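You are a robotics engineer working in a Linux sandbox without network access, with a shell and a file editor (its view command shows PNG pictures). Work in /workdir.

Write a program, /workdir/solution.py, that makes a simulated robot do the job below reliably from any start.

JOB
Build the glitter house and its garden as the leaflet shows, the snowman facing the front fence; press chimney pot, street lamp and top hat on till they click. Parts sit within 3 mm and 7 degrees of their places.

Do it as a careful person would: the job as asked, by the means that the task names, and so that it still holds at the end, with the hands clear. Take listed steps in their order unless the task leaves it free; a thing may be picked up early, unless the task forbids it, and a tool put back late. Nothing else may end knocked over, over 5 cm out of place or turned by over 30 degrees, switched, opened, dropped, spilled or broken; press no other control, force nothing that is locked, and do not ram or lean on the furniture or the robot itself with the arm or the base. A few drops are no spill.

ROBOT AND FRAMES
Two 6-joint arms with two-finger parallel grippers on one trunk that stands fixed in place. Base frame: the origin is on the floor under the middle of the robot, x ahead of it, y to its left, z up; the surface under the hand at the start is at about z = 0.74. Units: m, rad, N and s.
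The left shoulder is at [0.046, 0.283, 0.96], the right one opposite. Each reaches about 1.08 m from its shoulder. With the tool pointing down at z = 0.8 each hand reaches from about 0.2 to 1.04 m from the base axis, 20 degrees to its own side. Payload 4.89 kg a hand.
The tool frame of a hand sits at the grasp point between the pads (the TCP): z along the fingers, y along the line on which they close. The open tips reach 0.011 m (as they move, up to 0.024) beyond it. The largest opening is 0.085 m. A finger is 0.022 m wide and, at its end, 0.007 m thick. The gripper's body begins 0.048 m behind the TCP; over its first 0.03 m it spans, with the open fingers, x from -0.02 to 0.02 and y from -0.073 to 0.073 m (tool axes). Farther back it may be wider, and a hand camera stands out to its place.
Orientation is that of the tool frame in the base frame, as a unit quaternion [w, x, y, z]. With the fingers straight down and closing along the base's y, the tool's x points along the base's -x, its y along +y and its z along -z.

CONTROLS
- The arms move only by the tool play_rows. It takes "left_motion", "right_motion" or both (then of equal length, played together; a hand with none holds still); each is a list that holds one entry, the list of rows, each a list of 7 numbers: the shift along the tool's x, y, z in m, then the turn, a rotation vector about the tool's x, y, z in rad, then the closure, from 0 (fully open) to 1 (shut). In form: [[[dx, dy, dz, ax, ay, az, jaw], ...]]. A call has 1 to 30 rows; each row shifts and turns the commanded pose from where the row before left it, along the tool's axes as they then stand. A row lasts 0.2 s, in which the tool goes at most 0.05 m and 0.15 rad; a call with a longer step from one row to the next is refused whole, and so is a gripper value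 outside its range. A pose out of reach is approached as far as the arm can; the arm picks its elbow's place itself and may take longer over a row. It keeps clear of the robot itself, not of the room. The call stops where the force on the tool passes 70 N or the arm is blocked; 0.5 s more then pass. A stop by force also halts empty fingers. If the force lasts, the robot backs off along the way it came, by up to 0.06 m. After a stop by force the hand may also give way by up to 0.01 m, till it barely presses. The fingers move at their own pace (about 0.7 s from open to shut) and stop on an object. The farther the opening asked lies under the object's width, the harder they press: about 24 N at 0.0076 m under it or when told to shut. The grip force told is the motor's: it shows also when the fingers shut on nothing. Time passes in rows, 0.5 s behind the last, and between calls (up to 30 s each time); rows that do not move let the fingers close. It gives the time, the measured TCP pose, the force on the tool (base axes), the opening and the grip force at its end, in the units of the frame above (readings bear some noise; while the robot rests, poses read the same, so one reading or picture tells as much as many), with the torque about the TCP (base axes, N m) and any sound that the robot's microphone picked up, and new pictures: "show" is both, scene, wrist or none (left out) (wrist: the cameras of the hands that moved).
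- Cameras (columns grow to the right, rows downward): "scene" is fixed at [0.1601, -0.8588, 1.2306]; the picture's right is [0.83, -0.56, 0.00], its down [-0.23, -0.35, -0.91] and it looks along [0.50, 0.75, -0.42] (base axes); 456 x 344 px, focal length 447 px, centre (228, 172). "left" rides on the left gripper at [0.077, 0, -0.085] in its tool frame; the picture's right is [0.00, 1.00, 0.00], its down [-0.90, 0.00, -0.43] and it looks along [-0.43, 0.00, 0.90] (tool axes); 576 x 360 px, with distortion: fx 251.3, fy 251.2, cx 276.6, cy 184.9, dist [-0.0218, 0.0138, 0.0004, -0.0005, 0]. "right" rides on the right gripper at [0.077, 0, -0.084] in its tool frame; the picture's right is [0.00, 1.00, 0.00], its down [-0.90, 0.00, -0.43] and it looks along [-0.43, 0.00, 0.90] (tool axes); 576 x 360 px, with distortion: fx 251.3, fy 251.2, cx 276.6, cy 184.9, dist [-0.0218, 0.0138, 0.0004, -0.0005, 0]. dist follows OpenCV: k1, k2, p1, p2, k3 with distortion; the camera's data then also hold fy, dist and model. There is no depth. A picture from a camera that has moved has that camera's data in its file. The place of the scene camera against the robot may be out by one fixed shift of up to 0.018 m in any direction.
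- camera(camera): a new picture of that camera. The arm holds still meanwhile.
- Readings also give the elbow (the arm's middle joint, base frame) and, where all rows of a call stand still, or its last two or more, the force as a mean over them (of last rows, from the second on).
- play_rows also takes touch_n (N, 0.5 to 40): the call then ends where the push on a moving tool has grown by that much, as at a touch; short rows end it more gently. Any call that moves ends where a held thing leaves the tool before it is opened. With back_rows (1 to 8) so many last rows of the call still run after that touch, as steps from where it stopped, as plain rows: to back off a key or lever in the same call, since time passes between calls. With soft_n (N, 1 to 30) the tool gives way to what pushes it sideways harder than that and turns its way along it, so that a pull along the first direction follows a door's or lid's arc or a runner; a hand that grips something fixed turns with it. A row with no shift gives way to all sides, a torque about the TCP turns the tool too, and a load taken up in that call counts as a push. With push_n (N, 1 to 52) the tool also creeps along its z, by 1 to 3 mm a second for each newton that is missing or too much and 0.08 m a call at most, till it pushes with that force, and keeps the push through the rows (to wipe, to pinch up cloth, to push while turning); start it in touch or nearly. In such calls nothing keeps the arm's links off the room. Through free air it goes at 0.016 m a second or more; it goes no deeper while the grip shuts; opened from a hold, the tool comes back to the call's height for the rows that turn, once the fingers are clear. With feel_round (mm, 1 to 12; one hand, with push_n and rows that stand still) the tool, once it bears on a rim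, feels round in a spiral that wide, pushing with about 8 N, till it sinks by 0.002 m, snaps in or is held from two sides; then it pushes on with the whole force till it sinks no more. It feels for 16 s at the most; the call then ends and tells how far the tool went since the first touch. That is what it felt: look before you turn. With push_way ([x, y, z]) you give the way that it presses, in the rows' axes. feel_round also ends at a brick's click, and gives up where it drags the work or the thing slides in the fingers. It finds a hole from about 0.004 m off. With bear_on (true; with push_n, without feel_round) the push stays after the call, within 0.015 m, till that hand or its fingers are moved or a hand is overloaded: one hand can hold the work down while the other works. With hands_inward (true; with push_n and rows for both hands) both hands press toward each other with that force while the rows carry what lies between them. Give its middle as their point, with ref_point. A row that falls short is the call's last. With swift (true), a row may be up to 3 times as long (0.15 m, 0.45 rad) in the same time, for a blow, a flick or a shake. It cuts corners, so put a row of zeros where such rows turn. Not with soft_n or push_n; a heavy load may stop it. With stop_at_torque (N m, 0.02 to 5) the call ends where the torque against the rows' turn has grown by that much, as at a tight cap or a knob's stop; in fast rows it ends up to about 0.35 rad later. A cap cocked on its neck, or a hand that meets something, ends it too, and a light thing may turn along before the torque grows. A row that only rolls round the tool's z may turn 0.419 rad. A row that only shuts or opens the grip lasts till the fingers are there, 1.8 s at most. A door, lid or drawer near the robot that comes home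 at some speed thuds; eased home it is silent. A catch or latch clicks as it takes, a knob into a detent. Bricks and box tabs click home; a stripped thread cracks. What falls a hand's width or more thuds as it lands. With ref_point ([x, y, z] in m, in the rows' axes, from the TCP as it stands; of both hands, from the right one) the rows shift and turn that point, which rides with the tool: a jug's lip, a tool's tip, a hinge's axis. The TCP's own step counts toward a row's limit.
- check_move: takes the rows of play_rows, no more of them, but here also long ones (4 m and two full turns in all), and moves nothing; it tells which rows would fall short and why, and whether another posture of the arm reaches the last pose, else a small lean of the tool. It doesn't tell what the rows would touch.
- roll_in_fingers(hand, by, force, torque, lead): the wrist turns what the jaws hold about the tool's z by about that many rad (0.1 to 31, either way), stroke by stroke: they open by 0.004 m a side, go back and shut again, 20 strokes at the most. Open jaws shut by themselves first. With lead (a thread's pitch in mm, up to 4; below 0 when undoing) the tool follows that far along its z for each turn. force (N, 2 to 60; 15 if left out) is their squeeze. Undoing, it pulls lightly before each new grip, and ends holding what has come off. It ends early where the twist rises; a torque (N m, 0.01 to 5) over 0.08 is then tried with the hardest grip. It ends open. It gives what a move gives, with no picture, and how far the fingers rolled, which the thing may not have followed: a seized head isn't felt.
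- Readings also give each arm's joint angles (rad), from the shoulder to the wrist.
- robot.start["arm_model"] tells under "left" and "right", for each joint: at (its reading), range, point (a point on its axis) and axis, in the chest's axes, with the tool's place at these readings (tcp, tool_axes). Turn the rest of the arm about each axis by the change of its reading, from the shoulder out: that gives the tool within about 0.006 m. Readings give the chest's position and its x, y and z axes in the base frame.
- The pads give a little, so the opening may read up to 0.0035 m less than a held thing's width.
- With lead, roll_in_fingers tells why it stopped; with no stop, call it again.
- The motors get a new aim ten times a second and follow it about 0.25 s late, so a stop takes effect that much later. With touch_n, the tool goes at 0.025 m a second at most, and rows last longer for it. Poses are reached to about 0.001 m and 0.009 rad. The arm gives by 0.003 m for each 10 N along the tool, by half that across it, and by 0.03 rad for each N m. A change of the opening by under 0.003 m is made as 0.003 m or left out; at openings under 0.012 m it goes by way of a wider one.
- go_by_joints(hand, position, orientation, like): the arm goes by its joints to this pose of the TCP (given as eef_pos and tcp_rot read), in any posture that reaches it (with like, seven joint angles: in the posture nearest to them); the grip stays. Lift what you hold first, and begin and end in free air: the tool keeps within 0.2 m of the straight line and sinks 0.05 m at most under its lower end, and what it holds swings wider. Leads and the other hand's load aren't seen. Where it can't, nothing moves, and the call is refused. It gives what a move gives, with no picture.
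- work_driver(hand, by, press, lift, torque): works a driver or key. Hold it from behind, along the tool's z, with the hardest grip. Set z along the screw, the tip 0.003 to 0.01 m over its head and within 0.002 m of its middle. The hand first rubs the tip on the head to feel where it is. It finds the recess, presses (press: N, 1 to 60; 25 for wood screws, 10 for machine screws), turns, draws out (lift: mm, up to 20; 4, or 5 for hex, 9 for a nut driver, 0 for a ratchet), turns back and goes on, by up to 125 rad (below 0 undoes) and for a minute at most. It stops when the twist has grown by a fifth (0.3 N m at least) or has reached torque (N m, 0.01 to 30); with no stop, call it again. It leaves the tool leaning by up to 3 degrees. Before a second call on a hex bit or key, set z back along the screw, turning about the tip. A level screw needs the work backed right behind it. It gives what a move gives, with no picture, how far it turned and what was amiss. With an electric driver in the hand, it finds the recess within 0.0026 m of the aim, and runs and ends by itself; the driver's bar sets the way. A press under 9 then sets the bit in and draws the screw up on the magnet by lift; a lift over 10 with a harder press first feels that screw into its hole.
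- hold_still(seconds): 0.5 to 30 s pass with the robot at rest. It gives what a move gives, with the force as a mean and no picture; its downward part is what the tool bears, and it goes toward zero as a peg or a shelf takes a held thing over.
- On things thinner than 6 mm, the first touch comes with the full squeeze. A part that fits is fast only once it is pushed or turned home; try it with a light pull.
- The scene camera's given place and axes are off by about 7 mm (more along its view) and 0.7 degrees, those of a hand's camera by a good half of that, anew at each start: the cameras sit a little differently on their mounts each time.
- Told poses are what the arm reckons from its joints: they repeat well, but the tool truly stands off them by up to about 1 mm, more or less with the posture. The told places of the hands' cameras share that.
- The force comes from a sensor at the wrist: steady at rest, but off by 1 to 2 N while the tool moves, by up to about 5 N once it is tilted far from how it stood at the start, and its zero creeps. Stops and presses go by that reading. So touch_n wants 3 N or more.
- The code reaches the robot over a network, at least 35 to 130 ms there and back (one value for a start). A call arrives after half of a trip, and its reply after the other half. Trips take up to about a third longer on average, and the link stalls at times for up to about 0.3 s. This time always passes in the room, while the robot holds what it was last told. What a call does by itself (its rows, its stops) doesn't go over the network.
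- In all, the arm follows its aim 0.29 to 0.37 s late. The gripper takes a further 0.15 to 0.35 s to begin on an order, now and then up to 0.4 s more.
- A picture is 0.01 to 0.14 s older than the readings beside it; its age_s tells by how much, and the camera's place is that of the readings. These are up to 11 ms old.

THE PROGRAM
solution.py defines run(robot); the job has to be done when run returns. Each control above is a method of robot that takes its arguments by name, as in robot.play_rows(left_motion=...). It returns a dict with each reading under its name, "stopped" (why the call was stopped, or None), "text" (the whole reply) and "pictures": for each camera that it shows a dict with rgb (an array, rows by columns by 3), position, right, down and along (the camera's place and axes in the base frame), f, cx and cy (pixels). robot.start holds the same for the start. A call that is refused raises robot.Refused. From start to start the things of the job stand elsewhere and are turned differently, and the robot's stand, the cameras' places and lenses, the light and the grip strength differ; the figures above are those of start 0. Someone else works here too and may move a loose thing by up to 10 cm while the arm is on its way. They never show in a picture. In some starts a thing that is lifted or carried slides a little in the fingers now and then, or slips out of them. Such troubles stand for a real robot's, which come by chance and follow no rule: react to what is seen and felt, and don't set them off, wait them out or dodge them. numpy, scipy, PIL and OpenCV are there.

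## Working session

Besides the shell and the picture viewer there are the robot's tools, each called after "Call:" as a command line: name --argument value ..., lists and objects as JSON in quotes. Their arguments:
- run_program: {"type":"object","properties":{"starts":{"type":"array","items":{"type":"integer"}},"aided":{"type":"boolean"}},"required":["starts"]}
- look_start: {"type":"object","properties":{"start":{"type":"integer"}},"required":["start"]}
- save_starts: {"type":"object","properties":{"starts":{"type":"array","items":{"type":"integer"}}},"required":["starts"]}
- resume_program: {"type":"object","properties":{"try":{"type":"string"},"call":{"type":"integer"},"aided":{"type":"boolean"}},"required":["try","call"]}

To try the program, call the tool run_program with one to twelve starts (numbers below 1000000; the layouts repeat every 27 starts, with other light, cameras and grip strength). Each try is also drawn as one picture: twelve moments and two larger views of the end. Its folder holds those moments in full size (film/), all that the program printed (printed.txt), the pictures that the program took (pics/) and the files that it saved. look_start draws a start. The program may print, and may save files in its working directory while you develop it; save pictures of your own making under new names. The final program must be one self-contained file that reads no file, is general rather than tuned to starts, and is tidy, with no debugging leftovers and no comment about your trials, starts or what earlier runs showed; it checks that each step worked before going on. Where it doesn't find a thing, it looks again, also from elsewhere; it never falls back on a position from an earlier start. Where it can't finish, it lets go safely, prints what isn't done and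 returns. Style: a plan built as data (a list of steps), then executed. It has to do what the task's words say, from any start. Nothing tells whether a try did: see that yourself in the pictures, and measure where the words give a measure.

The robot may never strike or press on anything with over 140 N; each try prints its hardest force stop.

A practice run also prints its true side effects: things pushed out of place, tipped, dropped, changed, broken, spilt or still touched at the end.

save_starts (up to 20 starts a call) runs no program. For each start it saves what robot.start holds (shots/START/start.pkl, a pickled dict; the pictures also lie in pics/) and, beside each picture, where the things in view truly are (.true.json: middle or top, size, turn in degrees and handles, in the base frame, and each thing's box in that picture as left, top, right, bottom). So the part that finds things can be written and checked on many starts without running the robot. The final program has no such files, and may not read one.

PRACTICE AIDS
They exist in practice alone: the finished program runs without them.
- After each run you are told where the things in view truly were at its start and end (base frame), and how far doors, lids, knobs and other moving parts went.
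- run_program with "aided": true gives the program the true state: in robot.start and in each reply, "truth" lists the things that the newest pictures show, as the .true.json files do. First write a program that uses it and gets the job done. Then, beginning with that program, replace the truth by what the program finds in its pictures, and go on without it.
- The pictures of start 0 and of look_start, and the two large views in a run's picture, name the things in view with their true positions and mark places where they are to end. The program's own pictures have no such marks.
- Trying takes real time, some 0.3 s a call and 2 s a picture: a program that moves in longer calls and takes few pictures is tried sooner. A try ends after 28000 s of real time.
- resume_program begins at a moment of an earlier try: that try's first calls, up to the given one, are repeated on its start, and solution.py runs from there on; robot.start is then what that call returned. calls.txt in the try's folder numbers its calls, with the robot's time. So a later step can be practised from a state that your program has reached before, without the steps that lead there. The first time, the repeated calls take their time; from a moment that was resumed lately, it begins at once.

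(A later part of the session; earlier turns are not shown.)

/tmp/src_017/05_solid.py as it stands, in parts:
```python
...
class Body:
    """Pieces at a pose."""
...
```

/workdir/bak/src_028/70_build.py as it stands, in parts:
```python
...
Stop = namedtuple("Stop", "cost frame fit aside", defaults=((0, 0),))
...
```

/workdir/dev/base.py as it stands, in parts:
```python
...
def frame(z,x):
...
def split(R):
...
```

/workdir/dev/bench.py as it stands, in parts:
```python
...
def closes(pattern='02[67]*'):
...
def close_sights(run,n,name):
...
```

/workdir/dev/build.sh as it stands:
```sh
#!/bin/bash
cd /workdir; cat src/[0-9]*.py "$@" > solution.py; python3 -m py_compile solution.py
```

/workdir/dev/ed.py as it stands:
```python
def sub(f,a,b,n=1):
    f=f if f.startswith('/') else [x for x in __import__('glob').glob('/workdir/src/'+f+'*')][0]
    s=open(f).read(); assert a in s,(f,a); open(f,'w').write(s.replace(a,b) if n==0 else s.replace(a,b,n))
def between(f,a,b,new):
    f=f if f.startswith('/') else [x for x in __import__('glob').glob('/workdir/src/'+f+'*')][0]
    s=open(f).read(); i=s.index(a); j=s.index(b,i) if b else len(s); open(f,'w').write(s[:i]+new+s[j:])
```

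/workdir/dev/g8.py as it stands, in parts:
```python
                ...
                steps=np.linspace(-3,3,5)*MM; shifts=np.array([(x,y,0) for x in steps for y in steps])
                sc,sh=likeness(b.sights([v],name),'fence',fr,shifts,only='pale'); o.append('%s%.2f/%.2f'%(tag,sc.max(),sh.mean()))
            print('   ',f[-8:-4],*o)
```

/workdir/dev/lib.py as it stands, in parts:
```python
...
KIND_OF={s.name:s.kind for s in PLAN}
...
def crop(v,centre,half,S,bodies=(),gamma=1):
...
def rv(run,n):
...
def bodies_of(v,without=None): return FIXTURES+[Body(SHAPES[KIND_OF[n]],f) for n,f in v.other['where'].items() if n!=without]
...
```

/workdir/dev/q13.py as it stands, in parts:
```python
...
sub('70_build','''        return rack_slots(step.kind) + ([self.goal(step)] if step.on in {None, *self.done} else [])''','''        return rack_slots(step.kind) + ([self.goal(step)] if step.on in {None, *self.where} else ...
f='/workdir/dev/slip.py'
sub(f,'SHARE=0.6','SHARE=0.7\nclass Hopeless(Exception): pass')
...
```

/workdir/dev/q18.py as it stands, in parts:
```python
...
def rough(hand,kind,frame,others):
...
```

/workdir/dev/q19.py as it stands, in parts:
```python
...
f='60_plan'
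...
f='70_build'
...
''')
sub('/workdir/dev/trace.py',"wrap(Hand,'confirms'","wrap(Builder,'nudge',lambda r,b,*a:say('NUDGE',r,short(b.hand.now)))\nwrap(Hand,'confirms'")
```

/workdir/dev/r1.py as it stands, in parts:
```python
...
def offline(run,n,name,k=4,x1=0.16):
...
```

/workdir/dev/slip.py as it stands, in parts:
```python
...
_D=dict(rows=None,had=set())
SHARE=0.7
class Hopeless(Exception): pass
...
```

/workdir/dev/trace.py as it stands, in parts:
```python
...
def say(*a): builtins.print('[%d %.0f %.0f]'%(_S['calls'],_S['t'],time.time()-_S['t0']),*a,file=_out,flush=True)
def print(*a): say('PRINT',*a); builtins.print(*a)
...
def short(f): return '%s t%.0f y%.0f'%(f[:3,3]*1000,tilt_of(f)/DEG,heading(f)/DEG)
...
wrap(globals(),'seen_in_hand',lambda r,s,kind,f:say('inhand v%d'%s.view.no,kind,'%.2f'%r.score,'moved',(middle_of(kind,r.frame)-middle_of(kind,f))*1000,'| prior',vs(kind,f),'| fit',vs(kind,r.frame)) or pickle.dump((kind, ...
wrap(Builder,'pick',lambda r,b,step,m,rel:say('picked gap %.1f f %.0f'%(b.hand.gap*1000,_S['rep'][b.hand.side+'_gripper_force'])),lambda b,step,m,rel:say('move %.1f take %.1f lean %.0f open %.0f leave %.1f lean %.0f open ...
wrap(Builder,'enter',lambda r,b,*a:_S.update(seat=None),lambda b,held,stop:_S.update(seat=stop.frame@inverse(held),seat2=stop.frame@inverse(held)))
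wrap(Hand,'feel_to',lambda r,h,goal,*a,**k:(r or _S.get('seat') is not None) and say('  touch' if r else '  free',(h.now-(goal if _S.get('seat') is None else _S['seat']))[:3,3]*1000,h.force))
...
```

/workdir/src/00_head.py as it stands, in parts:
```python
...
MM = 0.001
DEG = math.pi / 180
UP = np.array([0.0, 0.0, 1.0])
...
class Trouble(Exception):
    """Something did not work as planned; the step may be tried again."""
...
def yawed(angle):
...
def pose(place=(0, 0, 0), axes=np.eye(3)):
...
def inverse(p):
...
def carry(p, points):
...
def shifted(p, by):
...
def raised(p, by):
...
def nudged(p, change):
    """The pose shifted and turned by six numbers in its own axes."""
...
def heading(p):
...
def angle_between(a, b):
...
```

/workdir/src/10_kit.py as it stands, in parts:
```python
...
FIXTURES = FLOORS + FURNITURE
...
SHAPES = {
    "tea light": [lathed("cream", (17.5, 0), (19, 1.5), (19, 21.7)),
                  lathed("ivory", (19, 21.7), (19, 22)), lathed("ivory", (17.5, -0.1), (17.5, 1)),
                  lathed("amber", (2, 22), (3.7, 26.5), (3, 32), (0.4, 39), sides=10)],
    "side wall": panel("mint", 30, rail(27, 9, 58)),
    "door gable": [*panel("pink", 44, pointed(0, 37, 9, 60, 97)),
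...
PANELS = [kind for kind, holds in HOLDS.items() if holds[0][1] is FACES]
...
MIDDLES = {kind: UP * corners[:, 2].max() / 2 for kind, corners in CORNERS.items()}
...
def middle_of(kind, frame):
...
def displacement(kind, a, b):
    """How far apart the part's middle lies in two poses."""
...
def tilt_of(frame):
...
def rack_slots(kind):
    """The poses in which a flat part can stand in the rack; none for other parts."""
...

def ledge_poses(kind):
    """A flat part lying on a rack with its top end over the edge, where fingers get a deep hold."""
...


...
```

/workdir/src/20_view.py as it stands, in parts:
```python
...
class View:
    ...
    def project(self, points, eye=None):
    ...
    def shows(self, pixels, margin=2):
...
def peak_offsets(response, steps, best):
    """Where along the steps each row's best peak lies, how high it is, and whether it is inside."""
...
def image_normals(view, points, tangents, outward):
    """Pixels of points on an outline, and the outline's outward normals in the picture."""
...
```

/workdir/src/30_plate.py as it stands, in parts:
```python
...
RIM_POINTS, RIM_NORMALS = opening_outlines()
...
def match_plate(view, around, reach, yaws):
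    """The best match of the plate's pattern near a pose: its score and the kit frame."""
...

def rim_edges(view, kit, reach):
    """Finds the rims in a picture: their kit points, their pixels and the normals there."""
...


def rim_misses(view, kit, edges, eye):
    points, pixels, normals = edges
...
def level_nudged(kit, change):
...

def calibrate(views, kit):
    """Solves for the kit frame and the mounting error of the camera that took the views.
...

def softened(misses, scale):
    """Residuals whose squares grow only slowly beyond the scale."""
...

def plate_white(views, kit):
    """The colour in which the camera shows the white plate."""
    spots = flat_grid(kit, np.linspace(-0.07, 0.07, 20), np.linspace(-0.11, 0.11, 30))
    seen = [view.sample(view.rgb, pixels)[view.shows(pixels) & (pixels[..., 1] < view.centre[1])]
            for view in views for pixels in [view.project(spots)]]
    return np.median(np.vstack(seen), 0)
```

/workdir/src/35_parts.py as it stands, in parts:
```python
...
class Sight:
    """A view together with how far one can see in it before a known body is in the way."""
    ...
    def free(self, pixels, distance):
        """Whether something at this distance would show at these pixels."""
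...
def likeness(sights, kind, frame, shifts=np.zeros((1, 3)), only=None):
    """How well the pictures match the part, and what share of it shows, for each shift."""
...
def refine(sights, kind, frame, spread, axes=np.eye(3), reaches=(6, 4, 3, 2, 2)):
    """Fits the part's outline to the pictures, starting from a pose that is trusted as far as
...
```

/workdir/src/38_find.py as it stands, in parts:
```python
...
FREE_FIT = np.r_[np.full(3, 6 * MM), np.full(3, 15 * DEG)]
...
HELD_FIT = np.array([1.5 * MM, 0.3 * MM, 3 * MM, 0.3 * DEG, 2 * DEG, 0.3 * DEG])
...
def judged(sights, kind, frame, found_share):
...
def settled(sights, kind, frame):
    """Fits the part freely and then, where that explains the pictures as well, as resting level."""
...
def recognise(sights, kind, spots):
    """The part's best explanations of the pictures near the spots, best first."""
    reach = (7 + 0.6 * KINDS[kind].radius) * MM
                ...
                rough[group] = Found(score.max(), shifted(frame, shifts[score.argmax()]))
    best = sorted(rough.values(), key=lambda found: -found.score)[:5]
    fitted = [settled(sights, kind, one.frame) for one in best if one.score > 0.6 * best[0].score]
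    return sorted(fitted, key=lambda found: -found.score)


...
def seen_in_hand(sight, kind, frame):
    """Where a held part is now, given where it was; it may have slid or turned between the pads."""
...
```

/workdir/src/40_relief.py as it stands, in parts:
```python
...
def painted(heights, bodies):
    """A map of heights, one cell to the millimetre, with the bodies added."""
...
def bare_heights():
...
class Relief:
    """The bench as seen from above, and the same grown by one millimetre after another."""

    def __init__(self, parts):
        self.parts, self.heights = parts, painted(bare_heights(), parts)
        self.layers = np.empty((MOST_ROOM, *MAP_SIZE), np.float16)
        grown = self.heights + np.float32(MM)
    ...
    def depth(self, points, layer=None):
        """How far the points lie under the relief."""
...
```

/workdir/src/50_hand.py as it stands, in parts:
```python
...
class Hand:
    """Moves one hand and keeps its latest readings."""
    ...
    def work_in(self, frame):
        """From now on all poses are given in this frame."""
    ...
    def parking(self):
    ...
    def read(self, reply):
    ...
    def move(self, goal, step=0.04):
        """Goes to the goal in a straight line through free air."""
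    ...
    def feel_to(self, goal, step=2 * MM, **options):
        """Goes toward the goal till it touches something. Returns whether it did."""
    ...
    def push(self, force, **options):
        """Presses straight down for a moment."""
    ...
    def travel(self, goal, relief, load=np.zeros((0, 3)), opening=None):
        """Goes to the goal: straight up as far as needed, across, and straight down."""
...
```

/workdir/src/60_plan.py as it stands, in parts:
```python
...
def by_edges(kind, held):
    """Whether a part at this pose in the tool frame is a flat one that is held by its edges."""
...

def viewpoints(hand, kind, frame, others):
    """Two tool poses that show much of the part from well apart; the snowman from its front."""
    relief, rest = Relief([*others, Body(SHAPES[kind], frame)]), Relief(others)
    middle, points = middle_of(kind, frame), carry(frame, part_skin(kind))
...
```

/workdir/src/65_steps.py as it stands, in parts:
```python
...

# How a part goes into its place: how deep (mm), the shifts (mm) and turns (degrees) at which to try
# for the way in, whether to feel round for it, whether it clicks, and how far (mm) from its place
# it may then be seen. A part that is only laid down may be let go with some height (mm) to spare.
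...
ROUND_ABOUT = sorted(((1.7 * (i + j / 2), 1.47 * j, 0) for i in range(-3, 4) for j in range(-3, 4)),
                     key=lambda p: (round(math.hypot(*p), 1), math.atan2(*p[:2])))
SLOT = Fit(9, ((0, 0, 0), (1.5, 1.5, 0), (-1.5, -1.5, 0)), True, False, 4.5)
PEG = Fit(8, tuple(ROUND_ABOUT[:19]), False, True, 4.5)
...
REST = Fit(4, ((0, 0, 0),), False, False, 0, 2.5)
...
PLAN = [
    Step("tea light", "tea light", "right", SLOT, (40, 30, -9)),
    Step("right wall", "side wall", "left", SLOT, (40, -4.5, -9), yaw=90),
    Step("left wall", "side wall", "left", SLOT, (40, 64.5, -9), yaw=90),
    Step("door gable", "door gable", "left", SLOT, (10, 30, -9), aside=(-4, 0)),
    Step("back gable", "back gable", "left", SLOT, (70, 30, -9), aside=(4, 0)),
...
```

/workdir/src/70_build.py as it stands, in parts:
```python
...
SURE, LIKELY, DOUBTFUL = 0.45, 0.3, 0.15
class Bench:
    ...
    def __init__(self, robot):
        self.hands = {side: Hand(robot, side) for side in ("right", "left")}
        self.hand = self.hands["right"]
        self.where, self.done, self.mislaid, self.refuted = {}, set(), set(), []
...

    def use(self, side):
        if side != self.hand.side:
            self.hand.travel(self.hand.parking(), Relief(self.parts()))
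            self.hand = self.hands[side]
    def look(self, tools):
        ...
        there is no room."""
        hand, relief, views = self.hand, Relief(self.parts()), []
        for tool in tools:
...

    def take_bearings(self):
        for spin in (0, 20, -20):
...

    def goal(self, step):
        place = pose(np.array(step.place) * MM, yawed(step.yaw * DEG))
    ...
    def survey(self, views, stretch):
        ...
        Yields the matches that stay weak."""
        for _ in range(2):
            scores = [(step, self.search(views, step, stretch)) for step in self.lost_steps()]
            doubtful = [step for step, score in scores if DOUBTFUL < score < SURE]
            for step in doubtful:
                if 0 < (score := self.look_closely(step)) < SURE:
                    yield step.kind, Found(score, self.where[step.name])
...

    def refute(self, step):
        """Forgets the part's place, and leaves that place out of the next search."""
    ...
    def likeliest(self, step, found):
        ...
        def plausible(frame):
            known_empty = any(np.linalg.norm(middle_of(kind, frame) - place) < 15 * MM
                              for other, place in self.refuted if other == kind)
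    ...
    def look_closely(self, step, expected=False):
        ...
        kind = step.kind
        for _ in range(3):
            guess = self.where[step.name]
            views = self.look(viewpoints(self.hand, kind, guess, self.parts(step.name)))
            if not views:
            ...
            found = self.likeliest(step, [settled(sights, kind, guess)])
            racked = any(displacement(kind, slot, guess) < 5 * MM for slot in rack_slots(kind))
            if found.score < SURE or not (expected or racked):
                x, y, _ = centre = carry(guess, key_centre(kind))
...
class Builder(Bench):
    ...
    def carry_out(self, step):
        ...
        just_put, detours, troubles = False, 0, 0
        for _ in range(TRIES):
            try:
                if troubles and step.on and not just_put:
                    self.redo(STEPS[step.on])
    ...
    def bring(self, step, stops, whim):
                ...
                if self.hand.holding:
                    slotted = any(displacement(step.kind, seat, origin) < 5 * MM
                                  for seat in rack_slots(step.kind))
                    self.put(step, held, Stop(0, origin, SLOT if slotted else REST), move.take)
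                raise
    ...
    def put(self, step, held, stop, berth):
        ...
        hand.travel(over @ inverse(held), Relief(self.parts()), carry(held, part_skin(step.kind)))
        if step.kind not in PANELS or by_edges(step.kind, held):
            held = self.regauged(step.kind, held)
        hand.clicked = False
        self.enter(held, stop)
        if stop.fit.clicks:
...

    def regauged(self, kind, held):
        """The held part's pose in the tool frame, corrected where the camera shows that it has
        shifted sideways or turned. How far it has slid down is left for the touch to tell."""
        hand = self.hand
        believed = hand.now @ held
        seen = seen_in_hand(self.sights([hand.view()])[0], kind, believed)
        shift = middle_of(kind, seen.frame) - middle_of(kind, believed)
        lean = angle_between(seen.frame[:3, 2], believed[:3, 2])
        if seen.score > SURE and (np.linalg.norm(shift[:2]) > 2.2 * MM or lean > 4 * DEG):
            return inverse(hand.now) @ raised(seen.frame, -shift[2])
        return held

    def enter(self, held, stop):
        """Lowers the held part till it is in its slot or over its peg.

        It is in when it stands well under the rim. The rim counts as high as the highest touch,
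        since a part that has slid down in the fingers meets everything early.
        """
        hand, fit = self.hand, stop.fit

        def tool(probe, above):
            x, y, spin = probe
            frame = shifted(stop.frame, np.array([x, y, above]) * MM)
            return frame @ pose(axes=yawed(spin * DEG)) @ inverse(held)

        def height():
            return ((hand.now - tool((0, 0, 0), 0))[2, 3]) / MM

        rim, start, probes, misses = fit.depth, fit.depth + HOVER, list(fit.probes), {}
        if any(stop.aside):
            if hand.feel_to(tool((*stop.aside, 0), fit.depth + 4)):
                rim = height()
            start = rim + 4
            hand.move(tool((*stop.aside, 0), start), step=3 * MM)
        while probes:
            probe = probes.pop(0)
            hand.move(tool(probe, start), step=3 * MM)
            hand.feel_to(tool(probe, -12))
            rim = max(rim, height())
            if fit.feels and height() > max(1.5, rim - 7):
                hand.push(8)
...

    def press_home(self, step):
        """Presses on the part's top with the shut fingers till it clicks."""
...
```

View /workdir/v/a.png

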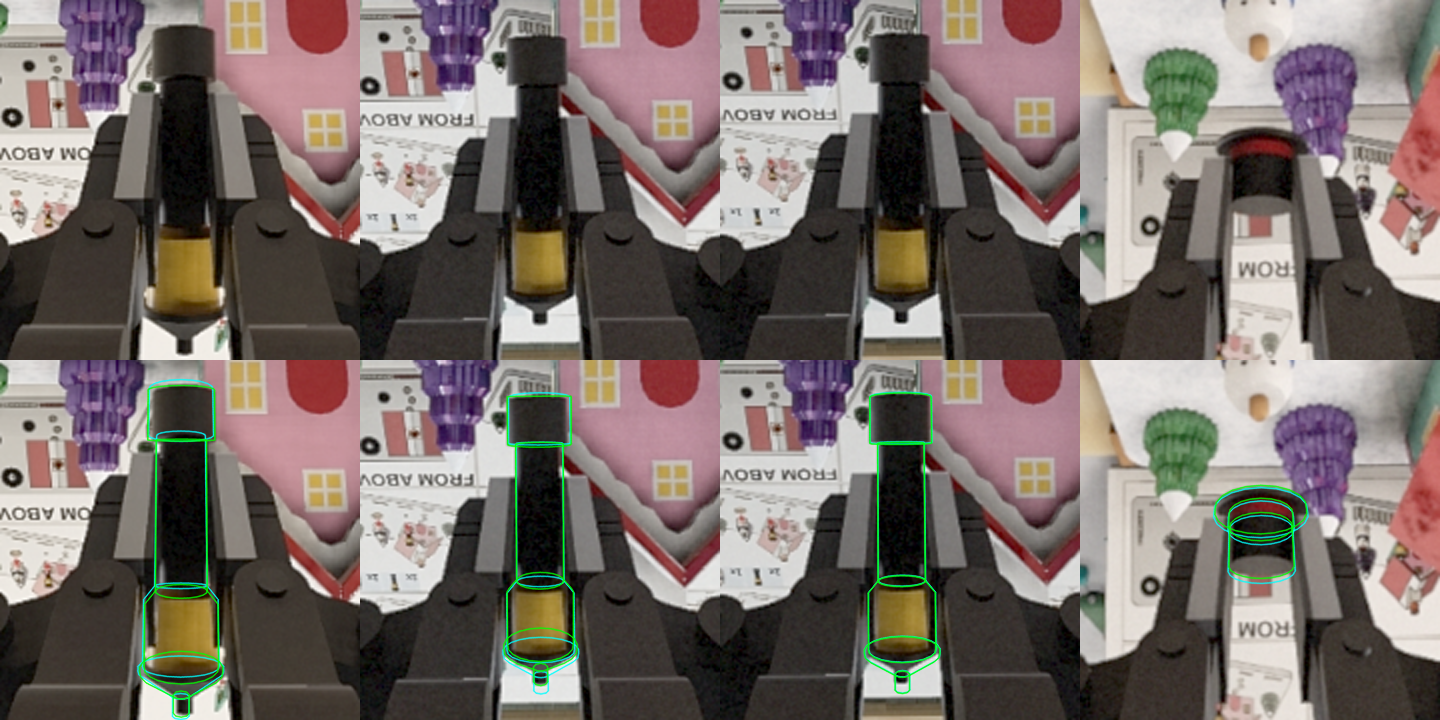

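```bash
cd /workdir/dev; cat > r8.py <<'E'
from lib import *
import re
out=[]
for r in sorted(glob.glob('/workdir/runs/02[6-9]_*/')+glob.glob('/workdir/runs/030_*/')):
    run=r.split('/')[-2]; L=open(r+'log.txt').read().split('\n')
    for i,l in enumerate(L):
        m=re.search(r'inhand v(\d+) ([a-z ]+) (\S+) moved',l)
        if not m: continue
        n=int(m[1]); v=rv(run,n); kind,f=pickle.load(open(r+'h%03d.pkl'%n,'rb'))
        s=Sight(v,bodies_of(v)); o=seen_in_hand(s,kind,f); p=judged([s],kind,*refine([s],kind,f,HELD_FIT*0.01,reaches=(2,)))
        shift=middle_of(kind,o.frame)-middle_of(kind,f); lean=angle_between(o.frame[:3,2],f[:3,2])
        t=[]
        for k in L[i+1:]:
            if 'touch' in k or 'free' in k: t.append(re.search(r'\[([^\]]*)\] \[[^\]]*\]$',k)[1])
            elif 'close' in k or 'PRINT' in k or 'inhand' in k: break
        out.append((run,n,kind,o.score,p.score,shift,lean,(o.frame-f)[:3,3],len(t),t[-1] if t else '',l.split('|',1)[1]))
pickle.dump(out,open('/tmp/inhand.pkl','wb'))
E
time ./py r8.py; ./py - <<'E'
from lib import *
out=pickle.load(open('/tmp/inhand.pkl','rb')); print(len(out))
import re
for run,n,kind,sc,p,shift,lean,foot,nt,last,rest in out:
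    if sc>SURE and (np.linalg.norm(shift[:2])>2.2*MM or lean>4*DEG):
        print(run[:3],run[9:],n,kind,'%.2f/%.2f'%(sc,p),'foot',np.round(foot*1000,1),'lean %.0f'%(lean/DEG),nt,re.sub(' +',' ',last),'|',re.sub(' +',' ',rest).replace('prior','').replace('err','').replace('tilt','')[:75])
E
```

```text
681
026 4 125 top hat 0.79/0.31 foot [-1.8 -0.   0.6] lean 16 18  3.9 -0. 1.3 |   - | fit -
026 9 108 street lamp 0.52/0.45 foot [ 3.8 -0.  -0.2] lean 0 3 -1.1 0.5 0.8 |   - | fit -
026 9 129 gate 0.46/0.28 foot [ 0.4  6.7 -0.2] lean 16 1 -0.1 -0.6 9.3 |    [-0.1 1.6 0.9]  0.1/1.0 yaw 0.1 | fit  [0.2 1.5 1. ]  0.1/1.0 yaw -0.0
027 0 60 side wall 0.57/0.29 foot [-3.8  0.3  0.9] lean 8 1 -1. -0.1 7.3 |    [-0.4 0.3 1. ]  0.4/0.0 yaw -0.5 | fit  [-0.2 0.6 1.7]  7.6/0.0 yaw -0.6
027 0 67 door gable 0.71/0.40 foot [ 0.2 12.7  0.4] lean 16 2 -0. 0.1 11.  |    [ 0.5 2.8 -0.9]  0.2/12.0 yaw -0.3 | fit  [ 0.7 2.4 -2.4]  15.8/12.0 yaw
027 0 86 roof 0.71/0.36 foot [-0.5  4.3 -1.4] lean 2 1 0. 1.1 3.  |    [ 0.7 -2.1 1.8]  11.6/13.0 yaw 0.5 | fit  [0.6 0.7 0.3]  11.9/13.0 yaw 0
027 5 101 street lamp 0.49/0.35 foot [-10.6   0.1   2.8] lean 16 1 -0.2 -0.1 0.6 |   - | fit -
028 23 310 street lamp 0.56/0.40 foot [ 3.4 -0.2 -0.6] lean 0 19  2. -3.1 8.  |   - | fit -
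029 0 70 side wall 0.60/0.38 foot [ 0.2 -6.3 -4.1] lean 0 1  1.1 0.1 13.3 |    [0.1 4. 4.2]  0.2/4.0 yaw 0.4 | fit  [ 0.2 -2.4 0. ]  0.1/4.0 yaw 0.4
029 11 58 side wall 0.64/0.46 foot [-0.1  3.6  0.3] lean 8 2 1.5 1.6 5.9 |    [0.4 1.7 0.3]  0.2/0.0 yaw 0.1 | fit  [0.3 1.1 0.2]  8.3/0.0 yaw 0.1
029 15 83 side wall 0.56/0.47 foot [0.  8.4 1.4] lean 16 1 -0.1 -0.1 7.7 |    [-0.6 0.4 -1.4]  0.2/0.0 yaw -0.1 | fit  [-0.6 0.7 -1.2]  16.3/0.0 yaw -
029 2 188 top hat 0.69/0.54 foot [ 1.5  0.1 -0. ] lean 8 1 1.3 0.1 2.6 |   - | fit -
029 23 119 street lamp 0.50/0.28 foot [ 2.7 -0.1 -3.7] lean 0 6 2.8 0.1 2.6 |   - | fit -
029 4 206 street lamp 0.48/0.34 foot [-5.3 -0.1  1. ] lean 8 19  1.6 -2.5 7.5 |   - | fit -
030 31 106 top hat 0.79/0.50 foot [ 2.5  0.  -2.3] lean 0 18 2.7 0.3 2.1 |   - | fit -
030 32 123 street lamp 0.47/0.35 foot [-5.1 -0.   0.5] lean 8 19  1.8 -3.2 8.1 |   - | fit -
030 35 73 chimney pot 0.47/0.41 foot [-1.3 -0.1  0.2] lean 8 6 -1.1 0.6 4.1 |   - | fit -
030 35 99 small tree 0.58/0.39 foot [-2.4  2.1 -0.6] lean 7 2  0.7 -0.3 10.3 |   - | fit -
030 36 92 street lamp 0.45/0.35 foot [-5.3  0.1  1.8] lean 8 15 -4.6 0. 0.7 |   - | fit -
real	3m31.129s
user	3m16.872s
sys	0m3.791s
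```

```bash
cd /workdir/dev; cat > /tmp/e.py <<'E'
from ed import *
# --- plate
between('30','def rim_edges(','def rim_misses(','''def rim_edges(view, kit, bare, reach):
    """Finds the bare rims in a picture: their kit points, their pixels and the normals there."""
    axes = kit[:3, :3].T
    pixels, normals = image_normals(view, carry(kit, RIM_POINTS), np.cross(UP, RIM_NORMALS) @ axes,
                                    RIM_NORMALS @ axes)
    steps = np.arange(-reach, reach + 0.01, 0.25)
    light = cv2.GaussianBlur(view.rgb.min(2) ** 2.2, (0, 0), 0.6)
    lines = pixels[:, None] + normals[:, None] * steps[:, None]
    values = map_coordinates(light, [lines[..., 1], lines[..., 0]], order=3, mode="nearest")
    slope = np.gradient(values, axis=1)
    offset, strength, inner = peak_offsets(slope, steps, slope.argmax(1))
    good = bare & inner & (strength > np.maximum(0.03 * values.max(1), 0.004)) & view.shows(pixels, 6)
    return RIM_POINTS[good], (pixels + normals * offset[:, None])[good], normals[good]


''')
between('30','def calibrate(','def softened(','''def calibrate(views, kit, bare, doubt):
    """Solves for the kit frame and, as far as it is in doubt (0 to 1), for the mounting error of
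    the camera. For each view, bare tells which rim points nothing covers.

    Returns the kit frame and the share of the rims that the solution explains.
    """
    camera, known = views[0].camera, views[0].camera.error
    spread = np.r_[doubt * np.array([4 * MM, 4 * MM, 12 * MM, *[0.8 * DEG] * 3]),
                   np.full(3, 50 * MM), 0.3, np.full(3 * len(views), 0.3 * MM)]
    state = np.zeros(len(spread))

    def misses(scaled, edges):
        x = scaled * spread
        found = [rim_misses(view, level_nudged(kit, x[6:10]), seen,
                            shifted(nudged(view.told, known + x[:6]), slack))
                 for view, seen, slack in zip(views, edges, x[10:].reshape(-1, 3))]
        return np.concatenate(found)

    for reach in (14, 12, 9, 6, 4, 2.5, 2):
        edges = [rim_edges(view, level_nudged(kit, (state * spread)[6:10]), rims, reach)
                 for view, rims in zip(views, bare)]
        loose = np.r_[np.ones(10), np.full(len(state) - 10, 1 if reach < 5 else 5)]
        state = least_squares(
            lambda s: np.r_[softened(misses(s, edges), reach / 6), s * loose * reach / 6],
            state, max_nfev=12).x
        camera.error = known + (state * spread)[:6]
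    solved = level_nudged(kit, (state * spread)[6:10])
    seen = sum(view.shows(view.project(carry(solved, RIM_POINTS[rims])), 6).sum()
               for view, rims in zip(views, bare))
    return solved, np.sum(abs(misses(state, edges)) < 0.6) / max(seen, 20)


''')
sub('30','''2))



def plate_white''','''2))


def plate_white''')
# --- relief with a floor
sub('40','''    """The bench as seen from above, and the same grown by one millimetre after another."""

    def __init__(self, parts):
        self.parts, self.heights = parts, painted(bare_heights(), parts)
''','''    """The bench as seen from above, filled up to a level, and the same grown by one millimetre
    after another."""

    def __init__(self, parts, level=-1):
        self.parts, self.heights = parts, np.maximum(painted(bare_heights(), parts), np.float32(level))
''')
sub('60','''def viewpoints(hand, kind, frame, others):
    """Two tool poses that show much of the part from well apart; the snowman from its front."""
    relief, rest = Relief([*others, Body(SHAPES[kind], frame)]), Relief(others)''','''def viewpoints(hand, kind, frame, others, level):
    """Two tool poses over a level that show much of the part from well apart; the snowman from
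    its front."""
    relief, rest = Relief([*others, Body(SHAPES[kind], frame)], level), Relief(others)''')
# --- recognise
sub('38','''    best = sorted(rough.values(), key=lambda found: -found.score)[:5]
    fitted = [settled(sights, kind, one.frame) for one in best if one.score > 0.6 * best[0].score]
    return sorted(fitted, key=lambda found: -found.score)
''','''    ranked = sorted(rough, key=lambda group: -rough[group].score)
    leaders = {group[0]: group for group in reversed(ranked)}
    return [settled(sights, kind, rough[group].frame) for group in {*ranked[:5], *leaders.values()}
            if rough[group].score > min(0.3, 0.6 * rough[ranked[0]].score)]
''')
sub('38','''"""The part's best explanations of the pictures near the spots, best first."""''','''"""The part's best explanations of the pictures, at least one for each promising spot."""''')
sub('10','''def ledge_poses(''','''def racked(kind, frame):
    return any(displacement(kind, slot, frame) < 5 * MM for slot in rack_slots(kind))


def ledge_poses(''')
# --- bench
sub('70','''        self.hands = {side: Hand(robot, side) for side in ("right", "left")}
        self.hand = self.hands["right"]''','''        self.hands = {side: Hand(robot, side) for side in ("left", "right")}
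        self.hand = self.hands["left"]''')
sub('70','''    def use(self, side):
        if side != self.hand.side:
            self.hand.travel(self.hand.parking(), Relief(self.parts()))''','''    def haze(self):
        """The level up to which a part may stand that has not been found."""
        return max((2 * MIDDLES[step.kind][2] for step in PLAN if step.name not in self.where), default=-1)

    def use(self, side):
        if side != self.hand.side:
            self.hand.travel(self.hand.parking(), Relief(self.parts(), self.haze()))''')
sub('70','hand, relief, views = self.hand, Relief(self.parts()), []','hand, relief, views = self.hand, Relief(self.parts(), self.haze()), []')
between('70','    def take_bearings(self):','    def goal(self','''    def sight_plate(self, spin, doubt):
        """Pictures of the plate, its pose in them, and the share of its rims that bear this out."""
        views = self.look_over(0, CALIBRATION, 0.23, spin)
        if not views:
            return views, pose(), 0
        matches = [match_plate(view, pose(), 0.2, np.arange(-6, 7, 2) * DEG) for view in views]
        kit = max([(0.5, pose()), *matches], key=lambda match: match[0])[1]
        vacant = Relief(self.parts()).depth(RIM_POINTS, 1) < 3 * MM
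        bare = [vacant & sight.free(sight.view.project(RIM_POINTS), sight.distance(RIM_POINTS))
                for sight in self.sights(views)]
        return views, *calibrate(views, kit, bare, doubt)

    def take_bearings(self):
        for spin in (0, 20, -20):
            views, kit, share = self.sight_plate(spin, doubt=1)
            if share > 0.8:
                self.hand.camera.white = plate_white(views, kit)
                return self.hand.work_in(kit)
            self.hand.camera.error = np.zeros(6)
        raise Trouble(f"the {self.hand.side} camera cannot make out the plate's slots")

    def check_bearings(self):
        """Has both hands follow the plate if it has been pushed aside."""
        _, kit, share = self.sight_plate(0, doubt=0)
        if share > 0.6 and abs(carry(kit, RIM_POINTS) - RIM_POINTS)[:, :2].max() > 1.5 * MM:
            for hand in self.hands.values():
                hand.work_in(raised(kit, -kit[2, 3]))

''')
sub('70','''            doubtful = [step for step, score in scores if DOUBTFUL < score < SURE]
            for step in doubtful:
                if 0 < (score := self.look_closely(step)) < SURE:''','''            doubtful = [step for step, score in scores if score > DOUBTFUL and not self.sure(step, score)]
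            for step in doubtful:
                if (score := self.look_closely(step)) and not self.sure(step, score):''')
sub('70','''    def refute(self, step):''','''    def sure(self, step, score):
        return score > (LIKELY if racked(step.kind, self.where[step.name]) else SURE)

    def refute(self, step):''')
sub('70','''viewpoints(self.hand, kind, guess, self.parts(step.name)))''','''viewpoints(self.hand, kind, guess, self.parts(step.name), self.haze()))''')
sub('70','''            racked = any(displacement(kind, slot, guess) < 5 * MM for slot in rack_slots(kind))
            if found.score < SURE or not (expected or racked):''','''            if found.score < SURE or not (expected or racked(kind, guess)):''')
sub('70','''                    slotted = any(displacement(step.kind, seat, origin) < 5 * MM
                                  for seat in rack_slots(step.kind))
                    self.put(step, held, Stop(0, origin, SLOT if slotted else REST), move.take)''','''                    back = Stop(0, origin, SLOT if racked(step.kind, origin) else REST)
                    self.put(step, held, back, move.take)''')
sub('70','''        for _ in range(TRIES):
            try:
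''','''        for attempt in range(TRIES):
            try:
                if attempt % 4 == 3:
                    self.check_bearings()
''')
# --- entry with two guesses
sub('70','''        if step.kind not in PANELS or by_edges(step.kind, held):
            held = self.regauged(step.kind, held)
        hand.clicked = False
        self.enter(held, stop)''','''        holds = [held, *self.regauged(step.kind, held)]
        hand.clicked = False
        self.enter(holds[-1:] if stop.fit is REST else holds, stop)''')
between('70','    def regauged(','    def press_home(','''    def regauged(self, kind, held):
        """Yields another pose of the held part in the tool frame if the camera suggests that it has
        shifted sideways or turned. How far it has slid down is left for the touch to tell."""
        if kind in PANELS and not by_edges(kind, held):
            return
        hand, believed = self.hand, self.hand.now @ held
        seen = seen_in_hand(self.sights([hand.view()])[0], kind, believed)
        shift = middle_of(kind, seen.frame) - middle_of(kind, believed)
        lean = angle_between(seen.frame[:3, 2], believed[:3, 2])
        if seen.score > SURE and (np.linalg.norm(shift[:2]) > 2.2 * MM or lean > 4 * DEG):
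            yield inverse(hand.now) @ raised(seen.frame, -shift[2])

    def enter(self, holds, stop):
        """Lowers the held part till it is in its slot or over its peg, trying each of the ways in
        which it may lie in the hand.

        It is in when it stands well under the rim. The rim counts as high as the highest touch,
        since a part that has slid down in the fingers meets everything early.
        """
        hand, fit = self.hand, stop.fit
        aims = [stop.frame @ pose([x * MM, y * MM, 0], yawed(spin * DEG)) @ inverse(held)
                for x, y, spin in fit.probes for held in holds]
        rim, start, turns, misses = fit.depth, fit.depth + HOVER, list(range(len(aims))), {}

        def height(aim):
            return (hand.now - aim)[2, 3] / MM

        if any(stop.aside):
            beside = shifted(aims[0], np.array([*stop.aside, 0]) * MM)
            if hand.feel_to(raised(beside, (fit.depth + 4) * MM)):
                rim = height(beside)
            start = rim + 4
            hand.move(raised(beside, start * MM), step=3 * MM)
        while turns:
            aim = aims[number := turns.pop(0)]
            hand.move(raised(aim, start * MM), step=3 * MM)
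            hand.feel_to(raised(aim, -12 * MM))
            rim = max(rim, height(aim))
            if fit.feels and height(aim) > max(1.5, rim - 7):
                hand.push(8)
            if fit.feels and height(aim) > rim - 4.5:
                hand.push(10, feel_round=3)
            if fit is REST or height(aim) <= rim - 4.5:
                return
            turns[:0] = [earlier for earlier in misses if misses[earlier] <= rim - 4.5]
            misses = {n: at for n, at in {**misses, number: height(aim)}.items() if at > rim - 4.5}
            start = rim + (4 if rim > fit.depth + 12 else fit.depth + 3)
            hand.move(raised(hand.aim, (start - height(aim)) * MM), step=4 * MM)
        raise Trouble("it found no way in")

''')
sub('65','''                     key=lambda p: (round(math.hypot(*p), 1), math.atan2(*p[:2])))''','''                     key=lambda p: (round(math.hypot(p[0] / 1.5, p[1]), 1), math.atan2(*p[:2])))''')
sub('65','''the shifts (mm) and turns (degrees) at which to try
# for the way in,''','''its own shifts (mm) and turns (degrees) at which to try
# for the way in,''')
E
./py /tmp/e.py; grep -n "hand.view(), around" -B8 -A14 ../src/70_build.py; ./py -c "
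from lib import *
print([tuple(np.round(p[:2],1).tolist()) for p in PEG.probes])"
```

```text
55-    def find_plate(self):
56-        """Parks both hands, finds the plate and has each hand take its bearings from it."""
57-        for hand in self.hands.values():
58-            hand.move(raised(hand.aim, max(0, hand.parking()[2, 3] - hand.aim[2, 3])))
59-            hand.move(hand.parking())
60-        for x, y in ((0.58, 0), (0.5, -0.2), (0.5, 0.2), (0.66, 0)):
61-            around = pose([x, y, TABLE_HEIGHT - TABLE * MM])
62-            self.hand.move(viewing(around[:3, 3], 0, 5 * DEG, 0.42))
63:            score, kit = match_plate(self.hand.view(), around, 0.36, np.arange(-30, 31, 3) * DEG)
64-            if score > 0.5:
65-                break
66-        else:
67-            raise Trouble("the base plate is nowhere to be seen")
68-        for hand in self.hands.values():
69-            hand.work_in(kit)
70-        for side in self.hands:
71-            self.use(side)
72-            self.take_bearings()
73-            self.take_stock(ZONES[0 if side == "right" else 2])
74-
75-    def sight_plate(self, spin, doubt):
76-        """Pictures of the plate, its pose in them, and the share of its rims that bear this out."""
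77-        views = self.look_over(0, CALIBRATION, 0.23, spin)
[(0.0, 0.0), (-1.7, 0.0), (1.7, 0.0), (-0.8, -1.5), (-0.8, 1.5), (0.8, 1.5), (0.8, -1.5), (-2.6, -1.5), (-2.6, 1.5), (2.6, 1.5), (2.6, -1.5), (-3.4, 0.0), (3.4, 0.0), (0.0, 2.9), (0.0, -2.9), (-1.7, -2.9), (-4.2, -1.5), (-4.2, 1.5), (-1.7, 2.9)]
```

```bash
cd /workdir/dev; ./py - <<'E'
from ed import *
sub('/workdir/dev/trace.py','lambda b,held,stop:_S.update(seat=stop.frame@inverse(held),seat2=stop.frame@inverse(held)))',"lambda b,holds,stop:(len(holds)>1 and say('  TWO',(inverse(holds[0])@holds[1])[:3,3]*1000),_S.update(seat=stop.frame@inverse(holds[0]),seat2=stop.frame@inverse(holds[0]))))")
sub('/workdir/dev/slip.py','SHARE=0.7','SHARE=0.45')
E
cat > shift.py <<'E'

# experiment: the kit frame goes wrong by a few millimetres at one step, as if the board had been pushed
_when=PLAN[np.random.default_rng().integers(0,len(PLAN))].name
_co2=Builder.carry_out
def _co3(b,step):
    global _when
    if step.name==_when:
        _when=None; g=np.random.default_rng(); a=g.uniform(0,6.28); k=pose([0.005*math.cos(a),0.005*math.sin(a),0],yawed(g.uniform(-1.5,1.5)*DEG))
        for h in b.hands.values(): h.work_in(k)
        say('SHIFTED',short(k))
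    _co2(b,step)
Builder.carry_out=_co3
E
cat > r9.py <<'E'
from r1 import *
for a in (('030_start38',6,'top hat'),('030_start38',163,'top hat'),('030_start27',6,'chimney pot')): offline(*a)
# bearings with parts on the plate, from close views
for run,n in (('030_start28',2),('030_start28',60),('030_start28',88),('030_start28',112),('030_start28',137)):
    vs=[rv(run,n+i) for i in range(4)]
    for v in vs: v.camera=vs[0].camera
    parts=bodies_of(vs[0])[len(FIXTURES):]; vacant=Relief(parts).depth(RIM_POINTS,1)<3*MM
    bare=[vacant&s.free(s.view.project(RIM_POINTS),s.distance(RIM_POINTS)) for s in (Sight(v,FIXTURES+parts) for v in vs)]
    for k0 in (pose(),pose([0.004,-0.004,0],yawed(0.02))):
        k,sh=calibrate(vs,k0,bare,0); print(run,n,len(vs[0].other['done']),[int(b.sum()) for b in bare],short(k),'%.2f %.2f'%(heading(k)/DEG,sh))
E
./py r9.py
```

```text
030_start38 6 top hat y-0.28 0.32 [ 129.7 -321.8   -7.7] t169 y180 4s
030_start38 163 top hat y-0.28 0.34 [ 37.  -18.3  11.9] t105 y-120 2sTraceback (most recent call last):
  File "/workdir/dev/r9.py", line 2, in <module>
    for a in (('030_start38',6,'top hat'),('030_start38',163,'top hat'),('030_start27',6,'chimney pot')): offline(*a)
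                                                                                                          ~~~~~~~^^^^
  File "/workdir/dev/r1.py", line 4, in offline
    b,s=restore(run,name); vs=[rv(run,n+i) for i in range(k)]; y=centre_y(vs)
        ~~~~~~~^^^^^^^^^^
  File "/workdir/dev/lib.py", line 67, in restore
    st=pickle.load(open(f'/workdir/runs/{run}/state_{step.replace(" ","_")}.pkl','rb'))
                   ~~~~^^^^^^^^^^^^^^^^^^^^^^^^^^^^^^^^^^^^^^^^^^^^^^^^^^^^^^^^^^^^^^^
FileNotFoundError: [Errno 2] No such file or directory: '/workdir/runs/030_start27/state_chimney_pot.pkl'
```

```bash
cd /workdir/dev; sed -i "s/,('030_start27',6,'chimney pot'))/)/" r9.py; ./py r9.py; cat > r2.py <<'E'
from lib import *
ims=[]
for a in sys.argv[1:]:
    run,n,name=a.split('/'); n=int(n); f=rv(run,n+2).other['where'].get(name)
    if f is None: f=rv(run,n).other['where'].get(name)
    k=KIND_OF[name]; print(a,short(f),f[2,:3].round(2))
    ims.append(np.vstack([crop(rv(run,n+i),middle_of(k,f),50,3,[(SHAPES[k],f)]) for i in (0,1)]))
cv2.imwrite('/workdir/v/a.png',np.hstack(ims))
E
./py r2.py "030_start38/171/top hat" "030_start38/225/top hat" "030_start38/169/top hat"
```

```text
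030_start38 6 top hat y-0.28 0.32 [ 129.7 -321.8   -7.7] t169 y180 4s
030_start38 163 top hat y-0.28 0.34 [ 37.  -18.3  11.9] t105 y-120 2s
030_start28 2 0 [274, 287, 287, 236] [ 0.7  2.  -1. ] t0 y-0 -0.20 0.71
030_start28 2 0 [274, 287, 287, 236] [ 0.7  2.  -1. ] t0 y-0 -0.20 0.71
030_start28 60 5 [53, 89, 119, 0] [1.2 0.2 0.6] t0 y0 0.04 1.00
030_start28 60 5 [53, 89, 119, 0] [1.2 0.2 0.6] t0 y0 0.04 1.00
030_start28 88 9 [68, 20, 105, 2] [ 0.4 -0.1  0.4] t0 y-0 -0.15 0.99
030_start28 88 9 [68, 20, 105, 2] [ 0.4 -0.1  0.4] t0 y-0 -0.15 0.99
030_start28 112 13 [60, 0, 34, 47] [-0.7 -0.5 -0. ] t0 y-0 -0.19 0.89
030_start28 112 13 [60, 0, 34, 47] [-0.7 -0.5 -0. ] t0 y-0 -0.19 0.89
030_start28 137 17 [0, 0, 20, 20] [17.2  0.6  2. ] t0 y-2 -2.22 0.35
030_start28 137 17 [0, 0, 20, 20] [12.3 -0.9 -0.3] t0 y-0 -0.44 0.50
030_start38/171/top hat [ 44.3 -14.6  12.6] t150 y-100 [-0.49 -0.01 -0.87]
030_start38/225/top hat [ 40.4 -14.5   9.2] t148 y-120 [-0.54  0.01 -0.84]
030_start38/169/top hat [ 45.6 -14.6  11.2] t150 y-100 [-0.51 -0.   -0.86]
```

View /workdir/v/a.png

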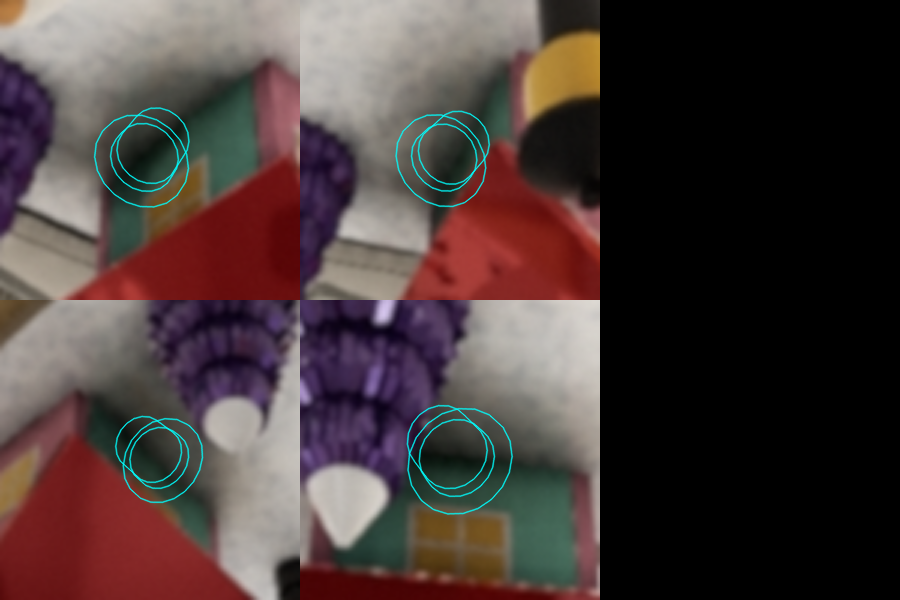

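```bash
cd /workdir/dev; cat > r10.py <<'E'
from bench import *
import collections
C=closes('02[789]_*')+closes('030_*'); pickle.dump(C,open('/tmp/closes2.pkl','wb')); R=collections.defaultdict(list)
for run,n,name,f,sc in C:
    kind=KIND_OF[name]
    if kind not in ('top hat','chimney pot') and not (sc<0.45 and kind!='fence'): continue
    try: ss=close_sights(run,n,name)
    except Exception: continue
    g,sh=refine(ss,kind,f,FREE_FIT*0.01,reaches=(2,)); l,s=likeness(ss,kind,g)
    R[kind].append((sh,l[0],sc,run[:3]+'/'+run[9:]+'/%d'%n,tuple(np.round(f[:3,3]*1000).astype(int).tolist()),round(tilt_of(f)/DEG)))
for k in R:
    a=sorted(R[k]); print(k,len(a),'median share %.2f'%np.median([x[0] for x in a]))
    for x in a[:16 if k=='top hat' else 6]: print('   sh %.2f l %.2f sc %.2f'%x[:3],*x[3:])
E
./py r10.py
```

```text
chimney pot 103 median share 0.76
   sh 0.16 l 0.56 sc 0.52 030/30/89 (-37, -175, -5) 90
   sh 0.19 l 0.57 sc 0.56 029/11/117 (-110, -185, -5) 90
   sh 0.19 l 0.61 sc 0.60 029/13/86 (-110, -332, -5) 90
   sh 0.26 l 0.60 sc 0.61 030/38/104 (-22, -188, -5) 90
   sh 0.31 l 0.61 sc 0.63 030/38/96 (-83, -217, -5) 90
   sh 0.32 l 0.53 sc 0.55 029/11/112 (102, -450, -14) 88
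top hat 109 median share 0.70
   sh 0.12 l 0.65 sc 0.40 030/38/220 (38, -19, 12) 102
   sh 0.21 l 0.65 sc 0.75 027/6/117 (72, -459, -10) 104
   sh 0.28 l 0.64 sc 0.35 030/38/171 (44, -15, 13) 150
   sh 0.28 l 0.69 sc 0.70 029/9/185 (-37, -455, -10) 105
   sh 0.28 l 0.66 sc 0.38 030/38/225 (40, -14, 9) 148
   sh 0.30 l 0.58 sc 0.41 027/17/16 (138, -169, -4) 148
   sh 0.30 l 0.50 sc 0.35 027/0/33 (-184, 133, 4) 142
   sh 0.31 l 0.61 sc 0.73 028/20/197 (-82, -447, -17) 27
   sh 0.31 l 0.70 sc 0.73 030/33/108 (-110, -411, -1) 105
   sh 0.31 l 0.60 sc 0.66 027/19/139 (-4, -444, -15) 35
   sh 0.31 l 0.50 sc 0.30 030/38/199 (146, 352, -4) 156
   sh 0.33 l 0.61 sc 0.35 030/38/177 (40, -20, 12) 105
   sh 0.34 l 0.60 sc 0.65 029/4/277 (118, -312, -10) 104
   sh 0.34 l 0.62 sc 0.60 029/2/168 (30, -455, -10) 105
   sh 0.38 l 0.64 sc 0.74 028/20/186 (-82, -447, -17) 26
   sh 0.39 l 0.62 sc 0.65 029/4/271 (118, -313, -10) 104
door gable 1 median share 0.40
   sh 0.40 l 0.48 sc 0.31 027/0/68 (7, 29, -6) 4
tea light 6 median share 0.63
   sh 0.44 l 0.69 sc 0.41 029/9/44 (-52, -216, -13) 0
   sh 0.45 l 0.70 sc 0.42 028/20/52 (-60, -202, -13) 0
   sh 0.62 l 0.52 sc 0.41 029/9/48 (40, 31, -9) 0
   sh 0.65 l 0.61 sc 0.41 027/6/37 (40, 30, -10) 0
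   sh 0.67 l 0.42 sc 0.31 029/15/54 (-38, -163, 6) 90
   sh 0.70 l 0.60 sc 0.43 027/17/33 (39, 31, -9) 3
snowman 7 median share 0.22
   sh 0.01 l 0.68 sc 0.30 028/24/230 (113, 282, -9) 90
   sh 0.14 l 0.64 sc 0.39 028/24/228 (114, 283, -12) 87
   sh 0.20 l 0.62 sc 0.32 029/20/303 (114, 257, 9) 90
   sh 0.22 l 0.62 sc 0.32 029/20/307 (114, 257, 9) 90
   sh 0.22 l 0.66 sc 0.36 028/24/347 (117, 256, 9) 90
   sh 0.24 l 0.62 sc 0.34 029/20/299 (114, 257, 9) 90
gate 8 median share 0.29
   sh 0.19 l 0.00 sc 0.41 028/7/490 (175, 417, 0) 97
   sh 0.20 l 0.00 sc 0.41 029/7/286 (183, 435, -10) 90
   sh 0.26 l 0.61 sc 0.34 028/7/537 (-53, 227, 1) 24
   sh 0.27 l 0.00 sc 0.44 029/7/282 (181, 423, 11) 125
   sh 0.31 l 0.56 sc 0.33 028/7/543 (-65, 202, -13) 0
   sh 0.34 l 0.58 sc 0.35 028/7/547 (-65, 202, -13) 0
back gable 1 median share 0.36
   sh 0.36 l 0.63 sc 0.39 029/2/116 (70, 30, -9) 0
```

```bash
cd /workdir/dev; ./py - <<'E'
from ed import *
sub('70','middle_of(kind, frame) - place) < 15 * MM','middle_of(kind, frame) - place) < 25 * MM')
sub('70','''        for _ in range(2):
            scores''','''        for _ in range(3):
            scores''')
sub('70','if share > 0.6 and','if share > 0.75 and')
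E
./build.sh && ./py smoke.py && ./build.sh dev/trace.py dev/slip.py dev/shift.py; cp -r ../src ../bak/src_031
```

```text
undefined set()
unused ['run']
```

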